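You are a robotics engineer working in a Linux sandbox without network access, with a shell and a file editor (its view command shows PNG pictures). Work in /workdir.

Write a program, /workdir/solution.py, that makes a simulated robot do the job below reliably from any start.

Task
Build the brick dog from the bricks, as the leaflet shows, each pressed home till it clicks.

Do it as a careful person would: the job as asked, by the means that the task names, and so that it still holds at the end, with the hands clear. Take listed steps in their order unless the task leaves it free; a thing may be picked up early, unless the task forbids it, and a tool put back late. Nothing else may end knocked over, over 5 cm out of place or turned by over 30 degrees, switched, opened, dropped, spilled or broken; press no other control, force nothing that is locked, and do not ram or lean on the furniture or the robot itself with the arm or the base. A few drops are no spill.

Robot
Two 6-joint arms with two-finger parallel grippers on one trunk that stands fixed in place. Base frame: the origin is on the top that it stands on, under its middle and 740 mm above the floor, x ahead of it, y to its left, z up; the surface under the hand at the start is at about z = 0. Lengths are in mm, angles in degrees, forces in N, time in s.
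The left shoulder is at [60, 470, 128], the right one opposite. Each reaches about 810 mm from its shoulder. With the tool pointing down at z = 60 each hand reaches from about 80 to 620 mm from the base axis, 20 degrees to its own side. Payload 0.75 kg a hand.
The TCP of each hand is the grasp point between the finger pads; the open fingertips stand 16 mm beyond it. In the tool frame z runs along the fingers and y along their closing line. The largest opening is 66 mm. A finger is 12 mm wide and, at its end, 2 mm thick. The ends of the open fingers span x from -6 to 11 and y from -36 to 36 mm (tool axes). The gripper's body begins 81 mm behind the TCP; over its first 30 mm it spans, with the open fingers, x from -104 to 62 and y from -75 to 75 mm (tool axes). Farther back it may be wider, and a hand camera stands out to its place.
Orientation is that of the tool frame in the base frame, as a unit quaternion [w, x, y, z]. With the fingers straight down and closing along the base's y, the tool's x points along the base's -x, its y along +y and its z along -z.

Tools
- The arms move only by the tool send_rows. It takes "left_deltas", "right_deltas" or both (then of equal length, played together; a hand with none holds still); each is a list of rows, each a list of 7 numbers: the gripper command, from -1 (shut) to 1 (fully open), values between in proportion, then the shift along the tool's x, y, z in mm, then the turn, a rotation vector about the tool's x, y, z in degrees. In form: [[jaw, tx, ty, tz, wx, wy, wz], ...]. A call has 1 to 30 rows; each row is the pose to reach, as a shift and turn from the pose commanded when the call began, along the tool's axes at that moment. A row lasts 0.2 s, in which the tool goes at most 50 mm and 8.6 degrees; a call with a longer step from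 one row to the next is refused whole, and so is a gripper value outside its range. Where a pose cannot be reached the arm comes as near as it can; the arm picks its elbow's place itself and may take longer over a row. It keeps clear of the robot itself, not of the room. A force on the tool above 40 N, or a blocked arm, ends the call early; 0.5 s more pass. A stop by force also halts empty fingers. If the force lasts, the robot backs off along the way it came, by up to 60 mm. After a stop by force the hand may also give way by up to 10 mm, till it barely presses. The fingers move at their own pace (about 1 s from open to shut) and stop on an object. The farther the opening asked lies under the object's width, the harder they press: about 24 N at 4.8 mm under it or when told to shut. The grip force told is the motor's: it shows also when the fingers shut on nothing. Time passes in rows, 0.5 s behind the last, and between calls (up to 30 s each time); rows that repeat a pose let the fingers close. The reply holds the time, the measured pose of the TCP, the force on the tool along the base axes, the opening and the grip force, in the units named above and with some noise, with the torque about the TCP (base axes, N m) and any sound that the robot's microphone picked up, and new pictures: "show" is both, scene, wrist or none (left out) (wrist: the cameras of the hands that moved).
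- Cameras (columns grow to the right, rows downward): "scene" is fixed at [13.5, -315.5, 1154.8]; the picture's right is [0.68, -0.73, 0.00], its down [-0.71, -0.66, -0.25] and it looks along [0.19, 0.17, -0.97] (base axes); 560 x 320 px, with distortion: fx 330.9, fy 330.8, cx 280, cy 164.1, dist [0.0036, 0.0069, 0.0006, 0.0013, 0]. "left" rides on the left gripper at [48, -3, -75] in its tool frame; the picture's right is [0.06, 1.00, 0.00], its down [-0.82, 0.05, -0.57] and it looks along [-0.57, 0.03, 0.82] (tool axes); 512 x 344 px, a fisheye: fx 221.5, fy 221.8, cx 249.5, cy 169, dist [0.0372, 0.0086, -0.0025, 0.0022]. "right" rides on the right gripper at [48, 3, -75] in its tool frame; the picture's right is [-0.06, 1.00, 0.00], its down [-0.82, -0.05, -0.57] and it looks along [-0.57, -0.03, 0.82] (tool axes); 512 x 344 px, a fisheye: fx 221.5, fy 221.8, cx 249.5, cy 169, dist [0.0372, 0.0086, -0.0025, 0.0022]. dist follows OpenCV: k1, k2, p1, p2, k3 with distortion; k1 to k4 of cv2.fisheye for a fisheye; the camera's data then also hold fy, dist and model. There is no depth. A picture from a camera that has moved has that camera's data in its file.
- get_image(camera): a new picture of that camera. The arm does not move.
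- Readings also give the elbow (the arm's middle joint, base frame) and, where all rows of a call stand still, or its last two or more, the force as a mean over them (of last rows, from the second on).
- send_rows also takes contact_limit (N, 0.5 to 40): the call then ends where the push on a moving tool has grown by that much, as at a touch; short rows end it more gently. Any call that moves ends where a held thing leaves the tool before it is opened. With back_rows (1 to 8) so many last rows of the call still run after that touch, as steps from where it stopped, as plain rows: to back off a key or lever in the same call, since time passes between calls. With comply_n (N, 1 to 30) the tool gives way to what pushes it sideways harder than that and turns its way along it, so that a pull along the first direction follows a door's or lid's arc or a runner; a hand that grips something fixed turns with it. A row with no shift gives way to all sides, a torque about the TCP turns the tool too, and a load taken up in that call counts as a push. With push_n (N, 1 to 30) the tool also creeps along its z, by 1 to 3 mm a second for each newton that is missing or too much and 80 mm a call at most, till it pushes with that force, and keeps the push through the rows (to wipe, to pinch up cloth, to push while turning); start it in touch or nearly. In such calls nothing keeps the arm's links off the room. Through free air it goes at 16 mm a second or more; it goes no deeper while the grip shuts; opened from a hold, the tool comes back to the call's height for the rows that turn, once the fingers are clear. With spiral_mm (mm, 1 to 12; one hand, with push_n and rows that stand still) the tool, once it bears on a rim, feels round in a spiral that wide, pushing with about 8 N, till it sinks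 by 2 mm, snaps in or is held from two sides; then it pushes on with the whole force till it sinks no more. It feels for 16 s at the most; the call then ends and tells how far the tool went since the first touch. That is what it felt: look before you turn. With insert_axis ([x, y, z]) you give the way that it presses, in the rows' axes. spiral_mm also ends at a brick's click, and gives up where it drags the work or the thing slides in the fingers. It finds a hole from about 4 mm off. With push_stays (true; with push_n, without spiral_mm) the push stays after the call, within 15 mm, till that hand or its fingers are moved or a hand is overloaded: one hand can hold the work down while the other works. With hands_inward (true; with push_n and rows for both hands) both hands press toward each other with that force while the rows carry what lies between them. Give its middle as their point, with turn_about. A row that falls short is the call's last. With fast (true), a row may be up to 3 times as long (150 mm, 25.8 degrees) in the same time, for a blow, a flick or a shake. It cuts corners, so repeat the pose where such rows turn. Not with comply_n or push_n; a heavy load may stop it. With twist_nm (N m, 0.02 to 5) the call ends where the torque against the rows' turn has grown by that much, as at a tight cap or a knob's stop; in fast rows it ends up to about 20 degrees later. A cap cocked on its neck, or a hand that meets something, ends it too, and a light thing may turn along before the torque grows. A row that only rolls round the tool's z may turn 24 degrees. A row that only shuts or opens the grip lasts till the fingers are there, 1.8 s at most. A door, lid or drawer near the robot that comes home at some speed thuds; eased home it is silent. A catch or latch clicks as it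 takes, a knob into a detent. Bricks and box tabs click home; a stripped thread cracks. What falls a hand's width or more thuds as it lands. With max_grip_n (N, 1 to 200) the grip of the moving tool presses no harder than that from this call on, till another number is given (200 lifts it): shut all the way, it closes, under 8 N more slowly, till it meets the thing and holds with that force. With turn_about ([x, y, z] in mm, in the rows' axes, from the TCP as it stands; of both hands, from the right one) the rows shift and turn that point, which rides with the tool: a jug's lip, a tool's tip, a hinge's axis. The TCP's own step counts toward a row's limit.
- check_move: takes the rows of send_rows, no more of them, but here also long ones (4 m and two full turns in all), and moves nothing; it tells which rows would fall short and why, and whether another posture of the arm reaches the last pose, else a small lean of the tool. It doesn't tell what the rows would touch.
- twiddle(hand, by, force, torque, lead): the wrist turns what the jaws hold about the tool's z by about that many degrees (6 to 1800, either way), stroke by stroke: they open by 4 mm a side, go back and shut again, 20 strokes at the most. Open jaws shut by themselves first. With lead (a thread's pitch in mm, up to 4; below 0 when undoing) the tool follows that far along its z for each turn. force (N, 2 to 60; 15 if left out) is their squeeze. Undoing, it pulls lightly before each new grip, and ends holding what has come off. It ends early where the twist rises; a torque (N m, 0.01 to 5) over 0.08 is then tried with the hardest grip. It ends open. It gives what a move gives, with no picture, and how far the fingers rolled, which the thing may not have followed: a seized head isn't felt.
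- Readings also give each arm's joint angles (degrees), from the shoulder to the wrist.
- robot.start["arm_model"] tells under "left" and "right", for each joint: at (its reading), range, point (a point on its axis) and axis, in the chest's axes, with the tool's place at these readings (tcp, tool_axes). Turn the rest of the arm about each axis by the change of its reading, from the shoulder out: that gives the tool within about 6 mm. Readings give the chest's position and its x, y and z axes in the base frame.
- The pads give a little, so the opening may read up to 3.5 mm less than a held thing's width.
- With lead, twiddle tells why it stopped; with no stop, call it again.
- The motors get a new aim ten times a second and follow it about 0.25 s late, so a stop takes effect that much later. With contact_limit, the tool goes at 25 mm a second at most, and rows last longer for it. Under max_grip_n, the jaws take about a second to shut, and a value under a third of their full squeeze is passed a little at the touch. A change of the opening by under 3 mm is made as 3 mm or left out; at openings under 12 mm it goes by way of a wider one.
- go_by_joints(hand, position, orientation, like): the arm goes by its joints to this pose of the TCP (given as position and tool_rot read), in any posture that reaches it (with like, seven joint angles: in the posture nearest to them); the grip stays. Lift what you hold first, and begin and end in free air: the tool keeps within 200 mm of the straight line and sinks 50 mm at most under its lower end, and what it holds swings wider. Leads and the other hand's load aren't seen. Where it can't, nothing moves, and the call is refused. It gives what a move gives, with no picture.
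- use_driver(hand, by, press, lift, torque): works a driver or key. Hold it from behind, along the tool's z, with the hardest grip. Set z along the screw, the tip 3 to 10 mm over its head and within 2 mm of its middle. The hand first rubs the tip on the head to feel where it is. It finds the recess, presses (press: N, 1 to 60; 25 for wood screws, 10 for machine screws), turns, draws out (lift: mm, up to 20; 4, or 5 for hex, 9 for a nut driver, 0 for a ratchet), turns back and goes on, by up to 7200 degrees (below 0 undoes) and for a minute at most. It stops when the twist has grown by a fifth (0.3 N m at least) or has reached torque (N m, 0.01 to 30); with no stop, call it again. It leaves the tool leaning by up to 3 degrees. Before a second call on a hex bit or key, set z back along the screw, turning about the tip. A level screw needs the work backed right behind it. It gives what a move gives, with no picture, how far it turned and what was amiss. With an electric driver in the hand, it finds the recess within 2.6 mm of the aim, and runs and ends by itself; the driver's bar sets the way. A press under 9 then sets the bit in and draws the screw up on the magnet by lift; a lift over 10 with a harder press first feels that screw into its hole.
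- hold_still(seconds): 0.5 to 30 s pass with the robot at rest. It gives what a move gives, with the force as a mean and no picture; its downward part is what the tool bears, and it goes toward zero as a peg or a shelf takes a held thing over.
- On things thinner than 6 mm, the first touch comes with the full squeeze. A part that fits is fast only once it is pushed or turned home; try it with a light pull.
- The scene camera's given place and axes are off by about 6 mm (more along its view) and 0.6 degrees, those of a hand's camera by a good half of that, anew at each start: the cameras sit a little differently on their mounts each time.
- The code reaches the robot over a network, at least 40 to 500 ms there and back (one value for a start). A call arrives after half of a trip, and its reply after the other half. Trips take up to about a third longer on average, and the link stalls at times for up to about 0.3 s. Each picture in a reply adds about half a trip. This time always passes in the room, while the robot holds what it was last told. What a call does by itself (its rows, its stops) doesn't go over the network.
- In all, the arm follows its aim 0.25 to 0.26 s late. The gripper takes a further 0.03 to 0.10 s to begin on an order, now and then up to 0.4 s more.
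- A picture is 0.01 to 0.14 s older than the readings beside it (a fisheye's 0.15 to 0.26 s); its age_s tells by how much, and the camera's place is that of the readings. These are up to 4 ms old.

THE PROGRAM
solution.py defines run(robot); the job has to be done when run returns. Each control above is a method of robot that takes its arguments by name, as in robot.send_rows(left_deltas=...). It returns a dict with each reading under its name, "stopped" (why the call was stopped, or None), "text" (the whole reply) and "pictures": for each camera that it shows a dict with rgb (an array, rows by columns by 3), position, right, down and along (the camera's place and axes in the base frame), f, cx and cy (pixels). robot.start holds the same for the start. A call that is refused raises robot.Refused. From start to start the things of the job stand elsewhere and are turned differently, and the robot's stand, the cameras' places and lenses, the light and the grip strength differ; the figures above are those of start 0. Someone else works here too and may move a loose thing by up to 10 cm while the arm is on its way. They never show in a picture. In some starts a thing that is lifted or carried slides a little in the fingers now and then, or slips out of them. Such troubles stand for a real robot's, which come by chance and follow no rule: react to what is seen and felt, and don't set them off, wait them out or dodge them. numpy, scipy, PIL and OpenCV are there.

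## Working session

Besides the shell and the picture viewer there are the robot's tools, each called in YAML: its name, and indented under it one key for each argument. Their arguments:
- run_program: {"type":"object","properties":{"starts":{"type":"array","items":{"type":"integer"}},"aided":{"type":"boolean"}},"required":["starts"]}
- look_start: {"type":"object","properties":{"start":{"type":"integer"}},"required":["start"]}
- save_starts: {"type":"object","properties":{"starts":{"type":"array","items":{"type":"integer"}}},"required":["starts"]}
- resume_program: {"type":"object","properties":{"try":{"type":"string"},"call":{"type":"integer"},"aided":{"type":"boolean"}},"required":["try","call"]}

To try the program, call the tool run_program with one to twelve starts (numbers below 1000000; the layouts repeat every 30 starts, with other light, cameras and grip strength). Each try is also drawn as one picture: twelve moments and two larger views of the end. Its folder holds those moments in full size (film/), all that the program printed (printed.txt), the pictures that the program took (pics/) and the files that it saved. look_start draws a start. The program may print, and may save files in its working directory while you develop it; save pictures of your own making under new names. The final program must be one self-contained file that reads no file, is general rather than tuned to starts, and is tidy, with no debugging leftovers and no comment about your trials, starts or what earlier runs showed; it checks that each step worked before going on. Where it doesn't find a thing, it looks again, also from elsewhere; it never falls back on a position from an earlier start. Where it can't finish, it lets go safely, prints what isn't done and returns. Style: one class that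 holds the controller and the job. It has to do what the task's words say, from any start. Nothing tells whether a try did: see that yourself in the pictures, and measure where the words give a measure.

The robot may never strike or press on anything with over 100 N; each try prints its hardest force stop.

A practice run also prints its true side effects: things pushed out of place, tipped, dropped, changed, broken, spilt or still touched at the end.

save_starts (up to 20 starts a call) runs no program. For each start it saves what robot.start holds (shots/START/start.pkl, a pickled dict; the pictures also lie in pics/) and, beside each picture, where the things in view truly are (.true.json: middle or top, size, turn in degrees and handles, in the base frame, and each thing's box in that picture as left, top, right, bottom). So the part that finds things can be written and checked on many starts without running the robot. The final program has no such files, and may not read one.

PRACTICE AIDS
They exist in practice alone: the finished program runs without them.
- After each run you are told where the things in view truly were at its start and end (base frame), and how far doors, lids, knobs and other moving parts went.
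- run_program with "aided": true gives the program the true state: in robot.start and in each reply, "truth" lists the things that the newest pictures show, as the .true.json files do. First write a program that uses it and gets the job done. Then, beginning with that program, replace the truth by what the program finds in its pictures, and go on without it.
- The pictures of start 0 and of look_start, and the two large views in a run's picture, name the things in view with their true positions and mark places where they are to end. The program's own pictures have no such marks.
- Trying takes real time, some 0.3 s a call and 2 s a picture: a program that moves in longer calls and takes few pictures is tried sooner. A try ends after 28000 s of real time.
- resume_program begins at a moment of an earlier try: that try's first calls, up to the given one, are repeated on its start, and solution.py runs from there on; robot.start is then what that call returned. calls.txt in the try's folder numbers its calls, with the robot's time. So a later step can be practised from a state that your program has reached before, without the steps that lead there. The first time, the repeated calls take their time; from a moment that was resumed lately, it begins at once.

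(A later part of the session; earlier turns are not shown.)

```bash
cd /workdir && cat src/j1*.py | head -420
```

```text
    # Searching

    def survey(self):
        """Looks over the whole table with both hands."""
        views, self.surveys = [], self.surveys + 1
        if self.surveys > MOST_SURVEYS:
            raise Defeat('a piece is nowhere to be seen')
        for arm in self.arms[::-1]:
            for row, y in enumerate(SURVEY_ROWS[arm.hand]):
                for x, pitch in SURVEY_VIEWS[::-1 if row % 2 else 1]:
                    self.travel(arm, self.reach(arm, down(x, y, 230, 0) @ pose(rotation=turn(y=-pitch))))
                    views.append((self.scan(arm), arm.q))
        for view, q in views:
            view.camera = self.tool(view.arm, q) @ view.arm.mount
        self.feet = list(sheet_feet([view for view, _ in views]))
        self.walls = wall_solids(*table_corner([view for view, _ in views]))
        self.loose = [t for t in self.loose if t.askew or distances(self.fixtures(), apply(self.place_of(t), UP[None] * 6)).min() > 0]

    def viewpoints(self, centre, heights, twist, arms):
        """Arms and their joints with the hand free over a point."""
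        solids = self.obstacles()
        for arm, height, offset in product(arms, heights, (0, 45, -45, 90, -90, 135, -135, 180)):
            bearing = np.degrees(np.arctan2(*(centre - arm.chain.shoulder)[1::-1]))
            try:
                q = self.reach(arm, down(*centre[:2], height, bearing + offset + twist) @ pose((-10, 0, 0)), pivot=centre)
            except Setback:
                continue
            if clearance(solids, self.tool(arm, q), self.load_points(arm)) > 12 and self.allowed(arm, self.tool(arm, q)):
                yield arm, q

    def look_at(self, centre, heights, twist=0, arms=None):
        """Takes a hand over a point and scans from there. Returns the view, or None if no hand gets there."""
        arms = arms or sorted(self.arms, key=lambda arm: np.linalg.norm(centre - arm.chain.shoulder))
        for arm, q in islice(self.viewpoints(centre, heights, twist, arms), 3):
            try:
                self.travel(arm, q)
                return self.scan(arm)
            except Setback:
                self.withdraw(arm)
        return None

    def find(self, kind):
        """Loose bricks of a kind. Looks closer, and then everywhere again, as long as there is none."""
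        def promise(thing):
            spare = sum(other.known and other.kind == thing.kind for other in self.loose) > needed.count(thing.kind)
            doubt = thing.known * (3 if spare else -3 * thing.detail ** 2) - 2.5 * thing.looks
            return doubt - thing.misfits.get(kind, 5 if thing.misfits else 3.5) - self.gap_to(thing, middle) / 300
        needed, middle = [step.kind for step in self.steps[len(self.dog.parts) - 1:]], self.place_of(self.dog)[:3, 3]
        for least in (-6, -9):
            for _ in range(25):
                found = [thing for thing in self.loose if thing.known and thing.kind == kind]
                if found:
                    return found
                doubtful = max((thing for thing in self.loose if family(thing.kind) == family(kind)), key=promise, default=None)
                if doubtful is None or promise(doubtful) < least:
                    break
                doubtful.looks += 1
                self.look_at(self.place_of(doubtful)[:3, 3], (105, 140, 180, 230), 100 * (doubtful.looks - 1))
            if least == -6:
                self.survey()
        self.note_fall(kind, middle, [])
        raise Setback('the %s stands nowhere on the table' % kind)

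    def find_dog(self, arms=None):
        self.dog_seen = False
        for twist in (0, 120, 240) if self.dog else ():
            if not self.dog_seen:
                self.look_at(self.place_of(self.dog)[:3, 3], (230, 260), twist, arms)
        if not self.dog_seen:
            self.survey()
        if not self.dog_seen:
            raise Setback('the plate is not to be found')

    def note_fall(self, kind, point, others=None, places=()):
        """Notes that a brick lies somewhere near a point, perhaps at one of the places, and which things are not it."""
        others = [thing for thing in self.loose if thing.known] if others is None else others
        self.fallen = Record(kind=kind, point=point * [1, 1, 0], others=others, places=places, ruled_out=[])

    def lose(self, arm):
        self.note_fall(arm.held.kind, self.tool(arm)[:3, 3])
        arm.held = None

    def spot_fallen(self, view, near, radius):
        """Guesses for the fallen brick among the patches of its colour that nothing else accounts for."""
        kind, dog, guesses = self.fallen.kind, self.place_of(self.dog), []
        others = [thing for thing in self.loose if any(thing is other for other in self.fallen.others)]
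        hulls = [apply(self.pose_of(thing), hull_points(thing.kind)) for thing in others]
        view.covered = cv2.dilate(self.hidden(view.arm, view, self.dog.parts[1:]) | shadow_mask(view, hulls), np.ones((5, 5)))
        view.covers = self.covers(view.arm, inverse(view.camera))
        view.covers += [(shape(thing.kind), self.pose_of(thing)) for thing in others if self.gap_to(thing, near) < 100]
        props = self.fixtures()[1:] + [body for thing in others + [self.dog] for body in self.solids_of(thing)]
        for blob in blobs(view, view.covered, self.foot(), sorted({family(kind), (shape(kind).colour,)})):
            centre = blob.point
            if (blob.area < 150 or blob.cut > 0.6 or blob.shares[shape(kind).colour] < 0.12 or not self.may_be_brick(view, centre)
                    or np.linalg.norm((centre - near)[:2]) > radius):
                continue
            levels = {0.0} | {place[2, 3] + s.height + STUD_HEIGHT for s, place in self.dog.parts if distances(
                part_solids(s, dog @ place), on_level(view, blob.centre, place[2, 3] + s.height + 10)).min() < 18}
            may_lean = len(levels) > 1 or distances(props, centre[None]).min() < shape(kind).half.max() + 8
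            rival = max((g.fit.match for g in identify(view, blob, view.covers, (5, 5, 2, 1, 1, 5)) if g.kind != kind), default=0)
            guesses += [g for g in fallen_guesses(view, blob, kind, sorted(levels), may_lean) if g.fit.match > rival - 0.03]
        return guesses

    def confirm(self, guess):
        """Looks at a guess from close by and from three sides. Returns the pose that the pictures bear out best."""
        middle, views, guesses = middle_of(guess), [], [guess]
        for twist in (0, 120, 240):
            view = self.look_at(middle, middle[2] + np.array([85, 115, 150, 190]), twist)
            if view:
                views.append(view)
                guesses += self.spot_fallen(view, middle, 50)
        guesses.sort(key=lambda other: -agreement(views, other))
        guesses = guesses[:1] + [refined(views, other) for other in [guess] + guesses[:15] if views]
        return max(guesses, key=lambda other: agreement(views, other))

    def suspects(self):
        """Guesses for the fallen brick: its likely places, then what shows from high up, near the fall first."""
        point = self.fallen.point
        yield from (Record(kind=self.fallen.kind, place=place, leans=False) for place in self.fallen.places)
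        spots = [np.array([x, y, 0.0]) for x in (130, 290, 450, 600) for y in range(-540, 400, 180)]
        for count, spot in enumerate([point] * 3 + sorted(spots, key=lambda spot: np.linalg.norm(spot - point))):
            view = self.look_at(spot, (170, 200, 230, 260), 120 * count * (count < 3))
            guesses = [g for g in self.spot_fallen(view, spot, 300) if g.fit.match > 0.33] if view else []
            yield from sorted(guesses, key=lambda g: np.linalg.norm(middle_of(g) - point) / 100 - g.score)

    def hunt(self):
        """Finds the brick that fell, however it has come to lie. If no guess is sure, the best one will do."""
        ruled_out, best = self.fallen.ruled_out, Record(worth=2.4, place=None)
        for guess in self.suspects():
            if all(np.linalg.norm((middle_of(guess) - point) * [1, 1, 0.5]) > 25 for point in ruled_out):
                best = max(best, self.confirm(guess), key=lambda other: other.worth)
                ruled_out.append(middle_of(guess))
                if best.worth > 4 and best.match > 0.44:
                    break
        if best.place is None:
            raise Defeat('the %s is nowhere to be seen' % self.fallen.kind)
        self.adopt(best)

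    def adopt(self, guess):
        """Enters the fallen brick as found, on the table or wherever it lies."""
        others, self.fallen, step = self.fallen.others, None, self.next_step()
        self.loose = [thing for thing in self.loose if any(thing is other for other in others)
                      or family(thing.kind) != family(guess.kind) or self.gap_to(thing, middle_of(guess)) > 30]
        site = self.place_of(self.dog) @ step.site
        gaps = [inverse(site @ flat(0, 0, 0, yaw)) @ guess.place for yaw in range(0, 360, symmetry(step.kind))]
        if guess.kind == step.kind and any(is_engaged(lying_of(step.kind, site, gap), 0.3) and gap[2, 3] > -4 for gap in gaps):
            self.dog.parts.append((shape(step.kind), step.site))
            step.is_on = True
            return
        thing = self.new_thing(guess.kind, guess.place)
        thing.known, thing.detail, thing.votes, thing.others = True, 1.0, {guess.kind: 10.0}, others
        if guess.place[2, 2] < 0.997 or guess.place[2, 3] > 5:
            self.set_askew(thing, guess.place)
        self.loose.append(thing)

    # Planning

    def strain(self, arm, tool, width, solids):
        """How awkward it is to come down to a pose of the hand; infinite if it can't be done."""
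        high = self.joints_for(arm, raised(tool, 27))
        q = None if high is None else self.joints_for(arm, tool, high)
        room = -1 if q is None else clearance(solids, raised(tool, 2), hand_points(width + 8))
        if room < 0.5:
            return np.inf
        stretch = np.linalg.norm(apply(tool, -WRIST * UP) - arm.chain.shoulder)
        return max(0, 4.5 - room) + (max(0, stretch - 560) / 22) ** 2 + (max(0, 230 - stretch) / 40) ** 2 + (abs(q[5]) / 165) ** 4

    def best_site(self, arm, step, held, width, solids):
        """The step's site, turned by the piece's symmetry to suit the hand's pose in the piece's frame."""
        sites = [step.site @ flat(0, 0, 0, yaw) for yaw in range(0, 360, symmetry(step.kind))]
        options = [(self.strain(arm, self.place_of(self.dog) @ site @ held, width, solids), site) for site in sites]
        return min(options, key=lambda option: option[0])

    def is_approachable(self, arm, tool, solids):
        high = self.over(arm, tool, 80)
        return clearance(solids, high, hand_points(OPENING)) > 0 and self.allowed(arm, tool, (0, 30, 55, 80))

    def best_pick(self, thing, solids, step=None, limit=np.inf, place=None):
        """The easiest grasp of a brick, or of it at another place; with a step, one that also sets it there."""
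        best, banned = None, thing.banned if place is None else set()
        place = self.pose_of(thing) if place is None else place
        for way, arm in product(grasps(thing.kind) if place[2, 2] > 0.8 else righting_grasps(thing.kind, tuple(place[2, :3])), self.arms):
            if way.cost >= limit or (step and not way.level) or (arm.hand, way.key) in banned:
                continue
            cost = way.cost + 20 * (place @ way.tool)[2, 1] ** 2 + self.strain(arm, place @ way.tool, way.span, solids)
            if step and cost < limit:
                cost += self.best_site(arm, step, way.held, way.width, solids)[0]
            if cost < limit and not self.is_approachable(arm, place @ way.tool, solids):
                banned.add((arm.hand, way.key))
            elif cost < limit:
                best, limit = Record(thing=thing, arm=arm, way=way, cost=cost), cost
        return best

    def easiest(self, step, solids):
        """What the step costs with the best of all grasps."""
        best = np.inf
        for way, arm in product(grasps(step.kind), self.arms):
            if way.level and way.cost < best:
                best = min(best, way.cost + self.best_site(arm, step, way.held, way.width, solids)[0])
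        return best

    def allowance(self, step, solids):
        """What the step may cost before it is better to put the brick down and take it anew."""
        return self.easiest(step, solids) + DETOUR * (1 + step.relays)

    def plan_pick(self, things, step=None):
        for goal in (step, None) if step else (None,):
            limit = self.allowance(goal, self.obstacles()) if goal else np.inf
            plans = [self.best_pick(thing, self.obstacles(thing), goal, limit) for thing in things]
            if any(plans):
                return min(filter(None, plans), key=lambda plan: plan.cost)
        thing = min(things, key=lambda thing: thing.looks)
        thing.banned, thing.looks = set(), thing.looks + 1
        for other in self.neighbours(thing) if thing.looks > 1 else ():
            plan = self.best_pick(other, self.obstacles(other))
            if plan:
                return plan
        self.look_at(self.place_of(thing)[:3, 3], (140, 180, 230), 50 * thing.looks)
        raise Setback('there is no way to grasp the %s' % thing.kind)

    def neighbours(self, thing):
        """The bricks that may be in the fingers' way, the nearest first."""
        def gap(other):
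            return distances(self.solids_of(other), apply(self.pose_of(thing), brick_points(thing.kind))).min()
        return sorted((other for other in self.loose if other.known and other is not thing and gap(other) < 25), key=gap)

    def free_place(self, arm, step, lie):
        """A place on the table where this arm can put its brick and one arm can take it on to its step."""
        thing, now = arm.held, self.obstacles()
        then = self.obstacles(later=self.steps[len(self.dog.parts) - 1:step.number])
        limit, best = self.allowance(step, then), None
        spots = np.array([(x, y, 5.0) for x in range(90, 440, 20) for y in range(-480, 180, 20)])
        spans = np.array([np.linalg.norm((spots - other.chain.shoulder)[:, :2], axis=1) for other in self.arms])
        site = apply(self.place_of(self.dog), step.site[:3, 3])
        builder = min(self.arms, key=lambda other: np.linalg.norm(site - other.chain.shoulder))
        far = spans[[other is arm or other is builder for other in self.arms]].max(0)
        glimpsed = [body for other in self.loose if other.detail == 0 for body in self.solids_of(other)]
        room = np.minimum(distances([s for s in then + glimpsed if s is not TABLE], spots).min(0), 70 if lie is UPRIGHT else 100)
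        worth = room - np.maximum(far - 480, 0) * 0.4 - np.linalg.norm(spots - self.tool(arm)[:3, 3], axis=1) * 0.03
        worth -= 1000 * ((room < 30) | (spans.min(0) < 235) | (np.linalg.norm(spots, axis=1) < 130))
        for rank, k in enumerate(np.argsort(-worth)[:80]):
            for yaw in range(0, 360, 30):
                place, bound = flat(*spots[k, :2], 0, yaw), best.cost if best else np.inf
                points = apply(place @ lie, brick_points(thing.kind))
                if (k, yaw) in thing.banned or distances([s for s in now if s is not TABLE], points).min() < 14:
                    continue
                cost = self.strain(arm, place @ lie @ inverse(arm.grip), thing.width, now)
                if cost < bound and lie is UPRIGHT and limit < np.inf:
                    plan = self.best_pick(thing, then, step, min(bound - cost, limit), place)
                    cost += plan.cost if plan else limit + 10
                if cost < bound:
                    best = Record(place=place, cost=cost, key=(k, yaw))
            if best and best.cost < limit - DETOUR + 1.5 + 0.5 * rank:
                break
        if best is None:
            raise Setback('there is no free place on the table')
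        thing.banned.add(best.key)
        return best.place

    # Fine moves

    def shake_in(self, arm, target, show=False):
        """Comes to rest at a pose. The joints stick, so they are shaken less and less, and their lead is learnt."""
        goal = self.reach(arm, target, arm.q)
        path = joint_path(arm.chain, arm.command, goal + arm.lead, 6)
        if not self.play(arm, path + [goal + arm.lead + (-1) ** k * (1 - k / 10) * DITHER for k in range(11)], show):
            raise Setback('a move was stopped')
        arm.lead += 0.6 * (goal - arm.q)
        return pose_gap(target, self.tool(arm))

    def settle(self, arm, target, tolerance, tries=4):
        """Comes down to a pose, or on to what lies in the way. Returns how high over the pose the hand stays."""
        for count in range(tries):
            near = (np.abs(self.shake_in(arm, target)[:3]) < tolerance).all()
            height = (self.tool(arm) - target)[2, 3]
            if near or (count and (height > 6 or arm.push > 18)):
                break
        return height

    def set_jaw(self, arm, width):
        arm.jaw = jaw_for(width)
        self.play(arm, [arm.command] * 2)

    def roomy_opening(self, tool, width, solids):
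        room = {extra: clearance(solids, raised(tool, 3), hand_points(width + extra)) for extra in (8, 11, 14, 17)}
        return width + max(room, key=lambda extra: min(room[extra], extra / 2))

    def lift(self, arm, height, show=False, first=25 * UP):
        """Raises the hand, beginning with the shift given."""
        poses = pose(first) @ self.tool(arm), self.over(arm, pose(first * [1, 1, 0]) @ self.tool(arm), height)
        self.follow(arm, [self.reach(arm, T, arm.q) for T in poses], 9, show)

    def withdraw(self, arm):
        """Gets the hand up into free air after something went wrong."""
        if arm.held and arm.width < arm.held.width - 6:
            self.lose(arm)
        here, higher = (clearance(self.obstacles(), raised(self.tool(arm), z), self.load_points(arm)) for z in (0, 40))
        if self.tool(arm)[2, 3] < 220 and (here < min(15, higher - 2) or not arm.exact):
            self.lift(arm, 40)
        if not arm.held:
            arm.jaw = 1.0

    def press(self, arm, above, first, most, gently=False):
        """Pushes straight down on a brick that stands so far above its seat, harder step by step, then eases off.
        Ends at a sound, where something gives way, or at a force: the first until the studs are in, then the most.
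        Gently, the steps are smaller and the studs must be well in."""
        start, sounds, force = self.tool(arm), self.clicks + self.pops, 0
        for _ in range(20):
            force = max(force, arm.push)
            depth = start[2, 3] - self.tool(arm)[2, 3]
            goal = self.joints_for(arm, raised(start, -depth), arm.q)
            limit = most if above - depth < (1.5 if gently else 3.4) else first
            if self.clicks + self.pops > sounds or goal is None or depth > above + (0.6 if gently else 2) or arm.push > limit:
                break
            torque = -forward(arm.chain, arm.q)[1][2] * 180 / np.pi * (2.5 if gently else 5)
            if not self.play(arm, [arm.command + torque / STIFFNESS + 0.5 * (goal - arm.q)]):
                break
        pressed = arm.q
        self.play(arm, joint_path(arm.chain, arm.command, pressed + resting_lead(arm.chain, pressed), 8) or [arm.command])
        arm.exact &= not self.has_strayed(arm, pressed) and max(force, arm.push) < 35
        return force

    def touch_down(self, arm, target, beside=(0, 0)):
        """Lands on a pose: all joints but the shoulder are shaken to their last angles just above it, coming from
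        so far beside it, until they are right; then the shoulder alone lowers the hand."""
        goal = self.joints_for(arm, target, arm.q)
        if goal is None:
            raise Setback('the site is out of reach')
        J = forward(arm.chain, goal)[1]
        rise, swing = np.eye(6)[1] / J[2, 1], np.linalg.pinv(J[:2] * [1, 0, 0, 0, 1, 0], 0.1) @ beside
        lead = resting_lead(arm.chain, goal, -1)
        for count in range(8):
            path = [goal + HOVER * rise + lead + (1 - k / 10) * ((-1) ** k * DITHER + swing) for k in range(11)]
            if not self.play(arm, joint_path(arm.chain, arm.command, path[0], 4)[:-1] + path):
                raise Setback('a move was stopped')
            height = J[2] @ (arm.q - goal)
            miss = arm.q - goal - height * rise
            if np.linalg.norm(J[:2] @ miss) < 0.45 + 0.04 * count:
                break
            lead -= miss * [1, 0, 1, 1, 1, 1] / (count + 1.5)
        landed = arm.command - (height + HOVER) / 2 * rise + [0, 0.25, 0, 0, 0, 0]
        self.play(arm, list(np.linspace(arm.command, landed, 7)[1:]), show=True)

    # Handling

    def approach(self, plan):
        """Brings the hand over the brick in two looks. Returns whether the brick is still where the plan had it."""
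        arm, thing, kind = plan.arm, plan.thing, plan.thing.kind
        for height in (80, 50):
            before = self.pose_of(thing)
            self.travel(arm, self.reach(arm, self.over(arm, before @ plan.way.tool, height), pivot=before[:3, 3]))
            view = self.scan(arm)
            if not any(thing is other for other in self.loose) or thing.kind != kind:
                return False
            if not thing.fresh and not self.sight(arm, view, thing, 2.0):
                self.doubt(thing)
                return False
            if np.abs(to_twist(inverse(before) @ self.pose_of(thing))).max() > 12:
                return False
        return True

    def doubt(self, thing):
        thing.known, thing.votes = False, {}
        if thing.askew:
            self.forget(thing)
            self.note_fall(thing.kind, self.place_of(thing)[:3, 3], thing.others)

    def pick(self, things, step=None):
        """Goes to the best of the bricks and takes it. Returns the arm, or None if the close look changed the plan."""
        def above(height):
            return self.over(arm, self.pose_of(thing) @ way.tool, height)
        plan = self.plan_pick(things, step)
        arm, thing, way = plan.arm, plan.thing, plan.way
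        thing.banned.add((arm.hand, way.key))
        if not self.approach(plan):
            thing.banned.discard((arm.hand, way.key))
            return None
        solids, thin = self.obstacles(thing), apply(above(0), TIP)[2] < PLATE
        if self.strain(arm, above(0), way.span, solids) == np.inf:
            return None
        opening = self.roomy_opening(above(0), way.span, solids)
        arm.jaw = jaw_for(opening)
        top = apply(self.pose_of(thing), hull_points(thing.kind))[:, 2].max() - apply(above(0), TIP)[2]
        self.follow(arm, [self.reach(arm, above(max(top, 16) + 11), arm.q)], 12)
        self.shake_in(arm, above(top + 6.5), show=True)
        before = self.pose_of(thing)
        if not self.sight(arm, self.look(arm), thing) or np.abs(to_twist(inverse(before) @ self.pose_of(thing))).max() > 4 + 4 * thing.askew:
            raise Setback('the %s is not under the fingers' % thing.kind)
        if abs(self.settle(arm, above(0), (2, 2, 0.8 if thin else 1.5))) > 3:
            raise Setback('the fingers do not get down beside the %s' % thing.kind)
        slid = (inverse(self.tool(arm)) @ self.pose_of(thing) - inverse(way.tool))[:3, 3] * [1, 0, 1]
        arm.grip = pose(slid) @ inverse(way.held)
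        self.set_jaw(arm, 0)
        if abs(arm.width - way.width + 1) > 4:
            self.set_jaw(arm, opening)
            raise Setback('the fingers missed the %s' % thing.kind)
        self.forget(thing)
        arm.held, thing.width, thing.match, thing.failures = thing, way.width, 0.6, 0
        thing.askew, thing.parts = False, [(shape(thing.kind), UPRIGHT)]
        points, solids = self.load_points(arm), [s for s in solids if s is not TABLE]
        shifts = [np.array([*radius * direction, 4]) for radius in (3, 6) for direction in COMPASS[::2]]
        self.lift(arm, 30, True, max([4 * UP] + shifts, key=lambda s: min(clearance(solids, pose(s) @ self.tool(arm), points), 4)))
        self.check_grip(arm, self.look(arm))
        return arm

    def release(self, arm, solids, first=25 * UP):
        """Lets go and lifts the hand. Fingertips that jam against studs as they open are eased, raised and opened again."""
        width, opening, arm.held = arm.held.width, self.roomy_opening(self.tool(arm), arm.held.width, solids), None
        self.set_jaw(arm, opening)
        for _ in range(3):
            if arm.width < opening - 2:
                self.set_jaw(arm, max(width + 0.5, arm.width - 3.5))
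                self.follow(arm, [self.reach(arm, raised(self.tool(arm), 6), arm.q)], 3)
                self.set_jaw(arm, opening)
        self.lift(arm, 40, first=first)
        arm.jaw = 1.0

    def put_down(self, arm, step):
        """Puts the held brick on the table, as near upright as can be."""
        def above(height):
```

```bash
cd /workdir && sed -n 420,700p src/j1.py
```

```text
        def above(height):
            return raised(place @ lie @ inverse(arm.grip), height)
        thing = arm.held
        lie = best_release(thing.kind, arm.grip, thing.width, max(45, 81 - int(12 * thing.failures))).lie
        place = self.free_place(arm, step, lie)
        self.travel(arm, self.reach(arm, above(45)))
        self.check_grip(arm, self.scan(arm))
        solids = self.obstacles()
        if self.strain(arm, above(1), thing.width, solids) == np.inf:
            raise Setback('the place on the table is not free')
        self.follow(arm, [self.reach(arm, above(12), arm.q)], 12)
        if self.settle(arm, above(0), (5, 5, 1.5), 3) > 6 and lie is UPRIGHT:
            self.lift(arm, 40)
            self.loose.append(self.new_thing(thing.kind, place))
            raise Setback('something lies under the %s' % thing.kind)
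        if lie is UPRIGHT and thing.match > 0.35:
            self.set_place(thing, self.tool(arm) @ arm.grip, 2.0)
            thing.banned = set()
            self.loose.append(thing)
        else:
            self.note_fall(thing.kind, place[:3, 3])
        self.release(arm, solids, 25 * UP if lie is UPRIGHT else -35 * self.tool(arm)[:3, 2])

    def take_stock(self, arm, site, looseness=1.0):
        """Sees the dog and the held brick in one picture. Returns how the brick lies from its site."""
        view = self.look(arm)
        self.check_grip(arm, view)
        self.dog_seen = self.spot_dog(arm, view, looseness)
        return lying_of(arm.held.kind, site, inverse(self.dog.seen @ site) @ self.tool(arm) @ arm.grip)

    def over_site(self, arm, site, height, shift=(0, 0)):
        return self.dog.seen @ pose((*shift, height)) @ site @ inverse(arm.grip)

    def can_set(self, arm, site):
        return is_level(arm.grip) and self.strain(arm, self.over_site(arm, site, 0), arm.held.width, self.obstacles()) < np.inf

    def bring(self, arm, step, site):
        """Brings the held brick close over its site in three looks. Returns whether the plan still holds."""
        for height in (55, 30, 15):
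            if height > 15:
                self.dog.seen = self.place_of(self.dog)
                self.travel(arm, self.reach(arm, self.over_site(arm, site, height, 3 * step.away)))
            elif not self.can_set(arm, site):
                arm.held.failures += 1
                return False
            else:
                if step.away.any():
                    self.shake_in(arm, self.over_site(arm, site, 29, 4 * step.away))
                self.follow(arm, [self.reach(arm, self.over_site(arm, site, height, 4 * step.away), arm.q)], 5, show=True)
            before = self.dog.seen
            self.take_stock(arm, site, 0.1 if height > 15 else 1.0)
            if not self.dog_seen:
                raise Setback('the plate is not where it was')
            if np.abs(to_twist(inverse(before) @ self.dog.seen)).max() > 12:
                return False
        return True

    def seat(self, arm, step, site, lying, clicks, clung):
        """Presses the landed brick if its studs may be in. Returns whether it can be let go.
        An ear that sits on the studs' tops would lever the head off under a hard push."""
        for doubt in (0.8, 0):
            if self.clicks > clicks or not self.is_firm() or not is_engaged(lying, doubt + clung):
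                break
            first = 14 if step.overhangs else 29 if is_engaged(lying, clung) else 16
            force = self.press(arm, lying.above + clung, first, 29, step.overhangs)
            lying = lying if self.clicks > clicks else self.take_stock(arm, site)
            if force > (14 if step.overhangs else 26) or lying.above < 1:
                break
        return self.clicks > clicks or clung > 1 or (is_engaged(lying) and lying.above < step.sunk + clung)

    def attach(self, arm, step, site):
        """Sets the held brick on its studs, presses it and lets go. Where it lands on the studs' tops, it lifts it
        and tries again; where the plate then clings to it and comes up too, it sets both down and presses anew."""
        clicks, bias, clung = self.clicks, np.zeros(2), 0
        for attempt in range(10):
            if not clung:
                if attempt > 7 or not self.is_firm() or (attempt and not self.can_set(arm, site)):
                    break
                aim = 0.7 * COMPASS[7 * attempt % 24] * (attempt > 3) - 0.6 * step.away - bias
                self.touch_down(arm, self.over_site(arm, site, STUD_HEIGHT, aim), self.dog.seen[:2, :2] @ step.away * 3)
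            lying = self.take_stock(arm, site)
            if lying.above < STUD_HEIGHT + 1:
                bias = np.clip(bias + 0.3 * lying.shift, -1, 1)
            if self.seat(arm, step, site, lying, clicks, clung):
                solids = self.obstacles()
                self.dog.parts.append((shape(step.kind), step.site))
                return self.release(arm, solids)
            landed = arm.q
            self.follow(arm, [self.reach(arm, self.over_site(arm, site, 15, 3 * step.away), arm.q)], 5, show=True)
            self.take_stock(arm, site)
            clung = 0 if self.dog_seen else clung + 1
            if clung:
                self.follow(arm, [landed], 3, show=True)
        arm.held.failures += 2
        raise Setback('the %s does not find its studs' % step.kind)

    def standing(self, arm, step):
        """How the piece of a step lies on the dog, or None if it isn't there."""
        view = self.look(arm)
        self.dog_seen = self.spot_dog(arm, view, 1.0)
        if not self.dog_seen:
            raise Setback('the plate is not where it was')
        T = inverse(view.camera) @ self.dog.seen @ step.site
        covers = finger_covers(inverse(arm.mount @ T), arm.width)
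        covers += [(s, inverse(step.site) @ place) for s, place in self.dog.parts[1:] if place is not step.site]
        fits = [fit_edges(view, T @ pose(shift), [(shape(step.kind), UPRIGHT)], covers, (2, 2, 3, 2, 2, 2))
                for shift in ((0, 0, 0), (0, 0, 3), (2, 0, 0), (-2, 0, 0), (0, 2, 0), (0, -2, 0))]
        fit = max(fits, key=lambda fit: fit.match)
        _, share = colour_share(view, fit.T, step.kind, covers, [shape(step.kind).colour])
        return lying_of(step.kind, step.site, inverse(T) @ fit.T) if fit.match > 0.33 and share > 0.4 else None

    def plan_push(self, step):
        """The easiest way to put the fingertips on a piece of the dog."""
        (tools, opening), solids, plans = pushing_poses(step), self.obstacles(), []
        for arm, tool in product(self.arms, tools):
            cost = self.strain(arm, raised(self.place_of(self.dog) @ tool, 3), opening - 8, solids) + 40 * (1 + tool[2, 2])
            plans.append(Record(step=step, arm=arm, tool=tool, opening=opening, cost=cost))
        return min(plans, key=lambda plan: plan.cost)

    def strike_off(self, step, lying):
        """Notes that a piece has come off the dog, and makes its step the next one."""
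        last = self.place_of(self.dog) @ step.site @ (lying.gap if lying else pose(STUD_HEIGHT * UP))
        self.note_fall(step.kind, last[:3, 3], places=[last])
        del self.dog.parts[step.number + 1]
        self.steps.insert(len(self.dog.parts) - 1, self.steps.pop(step.number))
        for number, other in enumerate(self.steps):
            other.number = number
        self.pushes = 0

    def push_home(self):
        """Pushes with the fingertips on the last piece, which has not clicked. A pop doesn't tell which joint has
        opened, so after one it pushes on each piece that has no other over it in turn."""
        built = self.steps[:len(self.dog.parts) - 1]
        plans = [self.plan_push(step) for step in (tops_of(built) if self.pops else built[-1:])]
        plans = [plan for plan in plans if plan.cost < np.inf] or plans
        plan, rounds = plans[self.pushes % len(plans)], self.pushes // len(plans)
        arm, step = plan.arm, plan.step
        self.travel(arm, self.reach(arm, raised(self.place_of(self.dog) @ plan.tool, 30)))
        lying = self.standing(arm, step)
        engaged = lying and (is_engaged(lying, 5) if self.pops else is_engaged(lying, 1 - rounds / 2) and lying.aside < 2)
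        if not engaged and not step.is_on and (rounds or step is built[-1]):
            self.strike_off(step, lying)
            raise Setback('the %s has come off again' % step.kind)
        arm.jaw = jaw_for(plan.opening)
        target, above = self.dog.seen @ plan.tool, max(lying.above, 0) if lying else 1.0
        self.follow(arm, [self.reach(arm, raised(target, 15), arm.q)], 5)
        self.touch_down(arm, raised(target, above))
        if not self.is_firm():
            self.press(arm, above + 1, 38, 38)
        self.pushes, step.is_on = self.pushes + 1, False
        self.lift(arm, 30)
        arm.jaw = 1.0
        if rounds > 1 and not self.is_firm() and lying and lying.above < 0.8 and lying.aside < 1.2:
            self.joints = len(built)
            self.unheard.append(built[-1].kind)

    # The job

    def make_room(self, step):
        """Moves aside a brick that would be too hard to grasp once the dog beside it has grown. Returns whether it did."""
        for thing in self.loose:
            uses = [later for later in self.steps[step.number + 1:] if thing.known and later.kind == thing.kind]
            if not uses or thing.looks > 5 or self.gap_to(thing, self.place_of(self.dog)[:3, 3]) > 200:
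                continue
            now, then = (self.best_pick(thing, self.obstacles(thing, self.steps[step.number:end]))
                         for end in (step.number, min(step.number + 1, uses[-1].number)))
            if now and (then is None or then.cost > now.cost + 3):
                thing.looks += 2
                arm = self.pick([thing])
                if arm:
                    self.put_down(arm, uses[-1])
                return True
        return False

    def deliver(self, arm, step):
        """Builds the held brick in if it is the step's and the grip suits, or else puts it down."""
        thing, solids = arm.held, self.obstacles()
        thing.failures += 2 * (thing.match < 0.35)
        if thing.kind == step.kind and thing.failures < 2 and is_level(arm.grip) and self.is_firm():
            cost, site = self.best_site(arm, step, inverse(arm.grip), thing.width, solids)
            if cost < self.allowance(step, solids) + 1:
                if self.bring(arm, step, site):
                    self.attach(arm, step, site)
                return
        self.put_down(arm, next((later for later in self.steps[step.number:] if later.kind == thing.kind), step))
        step.relays += thing.kind == step.kind

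    def next_step(self):
        return self.steps[min(len(self.dog.parts), len(self.steps)) - 1]

    def advance(self):
        """Does the next thing that the job needs."""
        if self.is_firm():
            self.joints, self.pops, self.pushes = len(self.dog.parts) - 1, 0, 0
        step, arm = self.next_step(), next((arm for arm in self.arms if arm.held), None)
        askew = [thing for thing in self.loose if thing.askew]
        if not self.dog_seen:
            self.find_dog(arm and [arm])
        elif arm:
            self.deliver(arm, step)
        elif self.fallen:
            self.hunt()
        elif not self.is_firm():
            self.push_home()
        elif askew:
            self.pick(askew, step if askew[0].kind == step.kind else None)
        elif not self.make_room(step):
            self.pick(self.find(step.kind), step)

    def choose_direction(self):
        """The plate is the same either way round: the dog faces the way that is easier to build."""
        totals = []
        for _ in range(2):
            self.state[self.dog.slots[2]] += 180
            totals.append(sum(min(20, self.easiest(step, self.obstacles(later=self.steps[:step.number]))) for step in self.steps))
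        self.state[self.dog.slots[2]] += 180 * (totals[0] < totals[1])

    def persist(self, action, finished, what):
        """Repeats an action until something holds, getting the hands clear after each setback."""
        troubled = False
        for _ in range(MOST_ATTEMPTS):
            try:
                for arm in self.arms if troubled else ():
                    self.withdraw(arm)
                if finished():
                    return
                troubled = False
                action()
            except (Setback, self.robot.Refused) as trouble:
                self.report(trouble)
                troubled = True
                for thing in filter(None, (arm.held for arm in self.arms)):
                    thing.failures += 0.5
        if not finished():
            raise Defeat('gave up on ' + what)

    def is_firm(self):
        return self.joints >= len(self.dog.parts) - 1

    def is_done(self, number):
        return len(self.dog.parts) > number + 1 and self.is_firm()

    def build(self):
        self.persist(self.find_dog, lambda: self.dog_seen, 'finding the plate')
        self.choose_direction()
        for number in range(len(self.steps)):
            self.persist(self.advance, lambda: self.is_done(number), 'the ' + self.steps[number].kind)

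    def clear_away(self):
        """Puts down what a hand still holds and parks both arms."""
        for arm in self.arms:
            self.withdraw(arm)
            if arm.held:
                self.put_down(arm, self.next_step())
        for arm in self.arms:
            self.park(arm)

    def report(self, trouble):
        print('Trying again:', trouble)

    def work(self):
        try:
            self.build()
            if self.unheard:
                print('The dog is built, but a click is missing since the %s was set.' % ' and the '.join(self.unheard))
            else:
                print('The dog is built, and every piece has clicked home.')
        except Defeat as defeat:
            missing = self.steps[min(self.joints, len(self.dog.parts) - 1) if self.dog else 0:]
            print('Not finished: %s. Not on yet: %s.' % (defeat, ', '.join(step.kind for step in missing)))
        try:
            self.persist(self.clear_away, lambda: all(arm.parked for arm in self.arms), 'parking the arms')
        except Defeat as defeat:
            print('Not finished: %s.' % defeat)
```

```bash
cd /workdir && sed -n 1,110p src/j0.py; cat src/dev_tail.py
```

```text
# The soft arms. An arm's errors: six joint offsets, the sag of two joints, and a twist each at the tool and at the base.

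ARM_SPREAD = np.array([1.5, 1.5, 1.5, 2, 2, 2.5, 1, 1, 0.7, 0.7, 0.7, 0.2, 0.2, 0.3, 2, 2, 2, 0.4, 0.4, 0.5])
ARM_DRIFT = np.r_[0.03, 0.03, 0.04, 0.06, 0.06, 0.06, np.zeros(8), 0.15, 0.15, 0.15, 0, 0, 0]
SIGHT_NOISE = np.diag(np.array([0.15, 0.15, 0.3, 0.12, 0.12, 0.08]) ** 2)
DITHER = np.array([0.3, 0, 0.8, 0.5, 0.5, 0.5])
STIFFNESS = np.array([4900, 4900, 4900, 2500, 2500, 2500])  # N mm per degree
HOVER = 5.5  # how high over its landing place the hand is shaken, so that it doesn't rub on the studs
DETOUR = 4.0  # what it is worth, in the planner's costs, to save putting a brick down and taking it anew
SMALLEST_AREA = 350  # square mm; a smaller patch that is wholly in view is a shadow or a glint
MOST_ROWS, MOST_SURVEYS, MOST_ATTEMPTS = 22, 8, 30
SURVEY_ROWS = {'left': (110, 340), 'right': (-110, -320, -500)}
SURVEY_VIEWS = ((290, 6), (330, 24), (230, -8), (230, -30))

def bend(chain, q, errors):
    out = q + errors[:6]
    out[1:3] += errors[6:8] * forward(chain, q)[1][2, 1:3] * 180 / np.pi / 400
    return out

def true_tool(chain, q, errors):
    return from_twist(errors[14:]) @ forward(chain, bend(chain, q, errors))[0] @ from_twist(errors[8:14])

def slopes(function, x, step=0.01):
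    y = function(x)
    return np.array([(function(x + d) - y) / step for d in np.eye(len(x)) * step]).T

def resting_lead(chain, q, rising=0):
    """How far the command has to lead the joints to bear the arm's weight, and the shoulder's friction going up or down."""
    lever = np.abs(forward(chain, q)[1][2, 1:3]) * 180 / np.pi
    return np.array([0, -0.0022 * lever[0] * (1 + 0.55 * rising), -0.0013 * lever[1], 0, 0, 0])

def joint_path(chain, start, goal, pace):
    motions = [forward(chain, q)[1] @ (goal - start) for q in (start, goal)]
    gap, twist = (max(np.linalg.norm(motion[part]) for motion in motions) for part in (slice(3), slice(3, 6)))
    count = int(np.ceil(max(gap / pace, twist / min(7.5, pace / 2)) - 1e-3))
    return list(np.linspace(start, goal, count + 1)[1:])

class Setback(Exception):
    """Something that another attempt may put right."""

class Defeat(Exception):
    """Something that further attempts will not put right."""

class BrickDog:
    """The controller and the job."""

    def __init__(self, robot):
        self.robot, self.steps = robot, leaflet_steps()
        self.state, self.cov = np.zeros(0), np.zeros((0, 0))
        self.dog, self.dog_seen, self.loose, self.fallen = None, False, [], None
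        self.feet, self.walls, self.surveys, self.unheard = [], [], 0, []
        self.joints = self.clicks = self.pops = self.pushes = 0
        start = robot.start
        chest = pose(start['chest position'], Rotation.from_matrix(np.array(start['chest axes'], float).T).as_matrix())
        self.arms = [Record(hand=hand, side=side, chain=make_chain(start['arm_model'][hand], chest), jaw=1.0, q=None,
                            held=None, exact=False, parked=False, slots=self.add_state(np.zeros(20), ARM_SPREAD))
                     for hand, side in (('left', 1), ('right', -1))]
        self.read(start)
        for arm in self.arms:
            view = make_view(start['pictures'][arm.hand])
            arm.mount = inverse(fit_fingers(view, inverse(view.camera) @ arm.reading, arm.width).T)
            arm.command = arm.q.copy()

    # Belief: one Kalman filter holds the errors of both arms and the places of all things.

    def add_state(self, values, spread):
        slots = len(self.state) + np.arange(len(values))
        self.state, self.cov = np.r_[self.state, values], np.pad(self.cov, (0, len(values)))
        self.cov[slots, slots] = np.square(spread)
        return slots

    def listen(self, reply):
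        """Takes in a reply's sounds: a click makes a joint, a pop undoes one."""
        heard = ' '.join(re.findall('heard:.*', reply.get('text', '')))
        clicks, pops = heard.count('click'), heard.count('pop')
        self.joints, self.clicks, self.pops = self.joints + clicks - pops, self.clicks + clicks, self.pops + pops
        return reply

    def read(self, reply):
        self.pictures = dict(self.listen(reply).get('pictures') or {})
        for arm in self.arms:
            arm.reading = quaternion_pose(reply[arm.hand + '_position'], reply[arm.hand + '_tool_rot'])
            arm.width, arm.push = reply[arm.hand + '_grip_width'], reply[arm.hand + '_wrist_force'][2]
            told = np.array(reply[arm.hand + '_joint angles'], float)[JOINTS]
            q = solve_joints(arm.chain, arm.reading, told)
            q = told if q is None or np.abs(q - told).max() > 1 else q
            if arm.q is not None:
                self.cov[arm.slots, arm.slots] += ARM_DRIFT ** 2 * np.linalg.norm(q - arm.q) / 30
            arm.q = q

    def tool(self, arm, q=None):
        return true_tool(arm.chain, arm.q if q is None else q, self.state[arm.slots])

    def place_of(self, thing):
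        """The thing's frame on the table."""
        x, y, yaw = self.state[thing.slots]
        return flat(x, y, 0, yaw)

    def pose_of(self, thing):
        """The brick's own frame, which differs from its place only where it lies askew."""
        return self.place_of(thing) @ thing.parts[0][1]

    def set_place(self, thing, place, spread=15.0):
        self.state[thing.slots] = [*place[:2, 3], heading(place)]
        self.cov[thing.slots], self.cov[:, thing.slots] = 0, 0
        self.cov[thing.slots, thing.slots] = spread ** 2

    def set_askew(self, thing, T):
        T = raised(T, max(0, -apply(T, hull_points(thing.kind))[:, 2].min()))

import pickle, time, traceback, base64, zlib
np.set_printoptions(suppress=True, precision=2, linewidth=160)
def brief(r):
    return [l[:230] for l in r['text'].split('\n') if not l.startswith(('left_','right_','chest','t:','truth','right joints','left joints','stops so far'))]
OUT=open('dev.txt','w'); RESUME=None
class Counting:
    def __init__(self,robot): self.r=robot; self.n=0; self.asks=0; self.start=robot.start; self.Refused=robot.Refused
    def __getattr__(self,name):
        def f(**k):
            self.n+=1; self.asks+=name=='check_move'
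            return getattr(self.r,name)(**k)
        return f
class Dev(BrickDog):
    def __init__(self, robot):
        self.log=[]; self.hov=[]; self.landings=[]; self.t=0; self.forces=[]; self.snaps={}; robot=Counting(robot); self.robot=robot
        if RESUME:
            robot.n,d=pickle.loads(zlib.decompress(base64.b64decode(RESUME))); self.__dict__.update(d); self.pictures={}; self.reply={}; self.pushes=d.get('pushes',0); self.unheard=d.get('unheard',[])
        else: super().__init__(robot)
    @property
    def calls(self): return self.robot.n
    def say(self,*a): print('[%d %.0f]'%(self.calls,self.t),*a,file=OUT,flush=True)
    def read(self, reply):
        super().read(reply); self.t=reply['t']; self.reply=reply
        b=brief(reply)
        if self.calls>0 and (b and (b!=['heard: click'] or not any(f.name=='press' for f in traceback.extract_stack()[-7:])) or reply['stopped']): self.say('  reply',b,*([(a.hand,self.tool(a)[:3,3],self.tool(a)[:3,2],self.tool(a)[:3,0]) for a in self.arms if not a.parked] if reply['stopped'] else ()))
    def listen(self,reply):
        if 'left_position' not in reply and 'heard' in reply.get('text',''): self.say('  SIDE reply',reply['text'][-200:])
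        return super().listen(reply)
    def advance(self):
        self.snaps[self.calls]=zlib.compress(pickle.dumps((self.calls,{k:v for k,v in self.__dict__.items() if k not in('robot','log','hov','landings','snaps','pictures','reply')})))
        super().advance()
    def choose_direction(self):
        if not RESUME: super().choose_direction()
    def is_done(self,number):
        r=super().is_done(number)
        if r: self.say('DONE',number,self.steps[number].kind,'pushes',self.pushes,'pops',self.pops,'asks',self.robot.asks)
        return r
    def look(self, arm):
        if arm.hand not in self.pictures:
            self.pictures[arm.hand]=self.listen(self.robot.get_image(camera=arm.hand))['pictures'][arm.hand]
        p=dict(self.pictures[arm.hand]); v=super().look(arm)
        p['rgb']=cv2.imencode('.png',p['rgb'])[1]
        self.log.append(dict(picture=p,camera=v.camera.copy(),hand=arm.hand,q=arm.q.copy(),tool=self.tool(arm),mount=arm.mount,width=arm.width,t=self.t,call=self.calls,fits=[],
                             held=arm.held and arm.held.kind,grip=getattr(arm,'grip',None),who=[f.name for f in traceback.extract_stack()[-5:-1]],foot=self.foot(),
                             fallen=self.fallen and self.fallen.kind,dog=self.dog and (self.place_of(self.dog),len(self.dog.parts)),truth=self.reply.get('truth')))
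        return v
    def measure(self, arm, view, thing, T, slack=None):
        f=super().measure(arm, view, thing, T, slack)
        self.log[-1]['fits'].append((thing.kind,f.match,f.count,f.T,f.uv.astype(np.float32))); return f
    def update(self, arm, view, thing, fit):
        before=self.state[thing.slots].copy(); ok=super().update(arm, view, thing, fit)
        self.log[-1]['camera']=view.camera.copy()
        if not ok: self.say('  rejected',thing.kind,round(fit.match,2),fit.count,to_twist(inverse(self.place_of(thing))@view.camera@fit.T))
        elif thing is self.dog and np.abs(before-self.state[thing.slots]).max()>5: self.say('  dog moved',before,self.state[thing.slots])
        return ok
    def has_strayed(self,arm,q):
        g=pose_gap(forward(arm.chain,q)[0],arm.reading); r=super().has_strayed(arm,q)
        if np.linalg.norm(g[:3])>12 or np.linalg.norm(g[3:])>2: self.say('  STRAY',r,g,traceback.extract_stack()[-3].name)
        return r
    def report(self,trouble): self.say('SETBACK',trouble)
    def check_grip(self,arm,view):
        g=arm.grip; f=super().check_grip(arm,view); d=to_twist(arm.grip@inverse(g)); d[:3]=arm.grip[:3,3]-g[:3,3]
        self.log[-1]['fits'].append(('held',f.match,f.count,f.T,f.uv.astype(np.float32)))
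        if np.abs(d).max()>1.2 or f.match<.45: self.say('  grip %.2f %d'%(f.match,f.count),d)
        return f
    def take_stock(self,arm,site,looseness=1.0):
        l=super().take_stock(arm,site,looseness)
        if not self.dog_seen: self.say('  UNSEEN dog',[(f[0],round(f[1],2),f[2]) for f in self.log[-1]['fits']])
        if self.landings and self.landings[-1]['call']==self.calls: self.landings[-1].update(shift=self.dog.seen[:2,:2]@l.shift,above=l.above,aside=l.aside,after=self.dog.seen)
        if l.above<9: self.say('  lying aside %.2f above %.2f'%(l.aside,l.above),to_twist(l.gap),'F',arm.push,'n',getattr(self,'tries',0),'m %.2f %.2f'%(self.log[-1]['fits'][0][1],self.log[-1]['fits'][-1][1]))
        return l
    def press(self,arm,*a):
        self.forces=[]; z=self.tool(arm)[2,3]; c=self.joints; r=super().press(arm,*a)
        self.say('  press',' '.join('%.0f/%.1f%s'%(f,z-h,s) for f,h,s in self.forces)); return r
    def play(self,arm,path,show=False):
        r=super().play(arm,path,show); self.hov.append((arm.q.copy(),arm.command.copy(),arm.push)); self.forces=self.forces[-40:]+[(arm.push,float(self.tool(arm)[2,3]),''.join(re.findall('heard:(.*)',self.reply['text'])))]; return r
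    def touch_down(self,arm,target,beside=(0,0)):
        c=self.calls; self.hov=[]; super().touch_down(arm,target,beside); self.tries=self.calls-c-1
        g=self.joints_for(arm,target,arm.q); J=forward(arm.chain,g)[1]
        self.landings.append(dict(call=self.calls,hand=arm.hand,goal=g,J=J,qs=self.hov[:],target=target,tool=self.tool(arm),held=bool(arm.held),seen=self.dog.seen))
    def plan_pick(self,things,step=None):
        p=super().plan_pick(things,step); T=self.pose_of(p.thing)@p.way.tool
        self.say('plan',p.thing.kind,self.state[p.thing.slots],p.arm.hand,'cost %.1f/%.1f'%(p.cost,p.way.cost),p.way.key,'ASKEW %s'%self.pose_of(p.thing)[2] if p.thing.askew else ''); return p
    def put_down(self,arm,step):
        r=best_release(arm.held.kind,arm.grip,arm.held.width); self.say('put down',arm.held.kind,'' if r.lie is UPRIGHT else ('FLIP',r.lie[2],round(r.cost,1)))
        super().put_down(arm,step); self.say('  at',self.tool(arm)[:3,3])
    def look_at(self,centre,heights,twist=0,arms=None): self.say('look at',centre[:2],round(heights[0])); return super().look_at(centre,heights,twist,arms)
    def survey(self):
        super().survey(); self.say('SURVEYED known',sum(t.known for t in self.loose),'unknown',sum(not t.known for t in self.loose),'foot',np.round(self.foot() or 0))
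    def standing(self,arm,step):
        l=super().standing(arm,step); self.say('TOP PRESS',step.number,'standing',l and to_twist(l.gap)); return l
    def spot_fallen(self,view,near,radius):
        G=super().spot_fallen(view,near,radius); g=max(G,key=lambda g:g.score,default=None)
        if g: self.log[-1]['fits'].append(('FALLEN',g.fit.match,g.fit.count,g.fit.T,g.fit.uv.astype(np.float32)))
        self.say('  fallen?',len(G),*((middle_of(g),g.place[2],round(g.fit.match,2),round(g.score,1)) if g else ())); return G
    def confirm(self,guess):
        g=super().confirm(guess); self.say('CONFIRM',middle_of(guess),middle_of(g),g.place[2],g.leans,'%.1f %.2f'%(g.worth,g.match),'' if g.worth>4 and g.match>.44 else 'NO'); return g
    def is_gone(self,view,thing):
        g=super().is_gone(view,thing)
        if g and thing.known: self.say('  gone',thing.kind,self.state[thing.slots],thing.noticed)
        return g
    def settle(self,arm,target,tolerance,tries=4):
        c=self.calls; r=super().settle(arm,target,tolerance,tries)
        if abs(r)>1.6 or arm.push>15: self.say('  settle %.1f'%r,self.calls-c,pose_gap(target,self.tool(arm)),self.reply[arm.hand+'_wrist_force'],self.reply[arm.hand+'_torque'],arm.lead)
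        return r
    def set_jaw(self,arm,width):
        super().set_jaw(arm,width)
        if width>0 and abs(arm.width-min(width,OPENING))>1: self.say('  JAW',round(width,1),arm.width)
    def inventory(self):
        return [(t.kind,t.known,self.state[t.slots].round(1).tolist(),round(t.detail,2),{k:round(v,2) for k,v in t.votes.items()}) for t in self.loose]
    def save(self):
        pickle.dump(dict(log=self.log,landings=self.landings,loose=self.inventory(),dog=self.dog and self.state[self.dog.slots]),open('log.pkl','wb'))
        pickle.dump(self.snaps,open('snaps.pkl','wb'))

def run(robot):
    J=Dev(robot); t0=time.process_time()
    try: J.work()
    except Exception: J.say(traceback.format_exc())
    finally: J.save()
    print('parts',J.dog and len(J.dog.parts)-1,'joints',J.joints,'clicks',J.clicks,'unheard',J.unheard,'t',J.t,'cpu %.0f'%(time.process_time()-t0))
```

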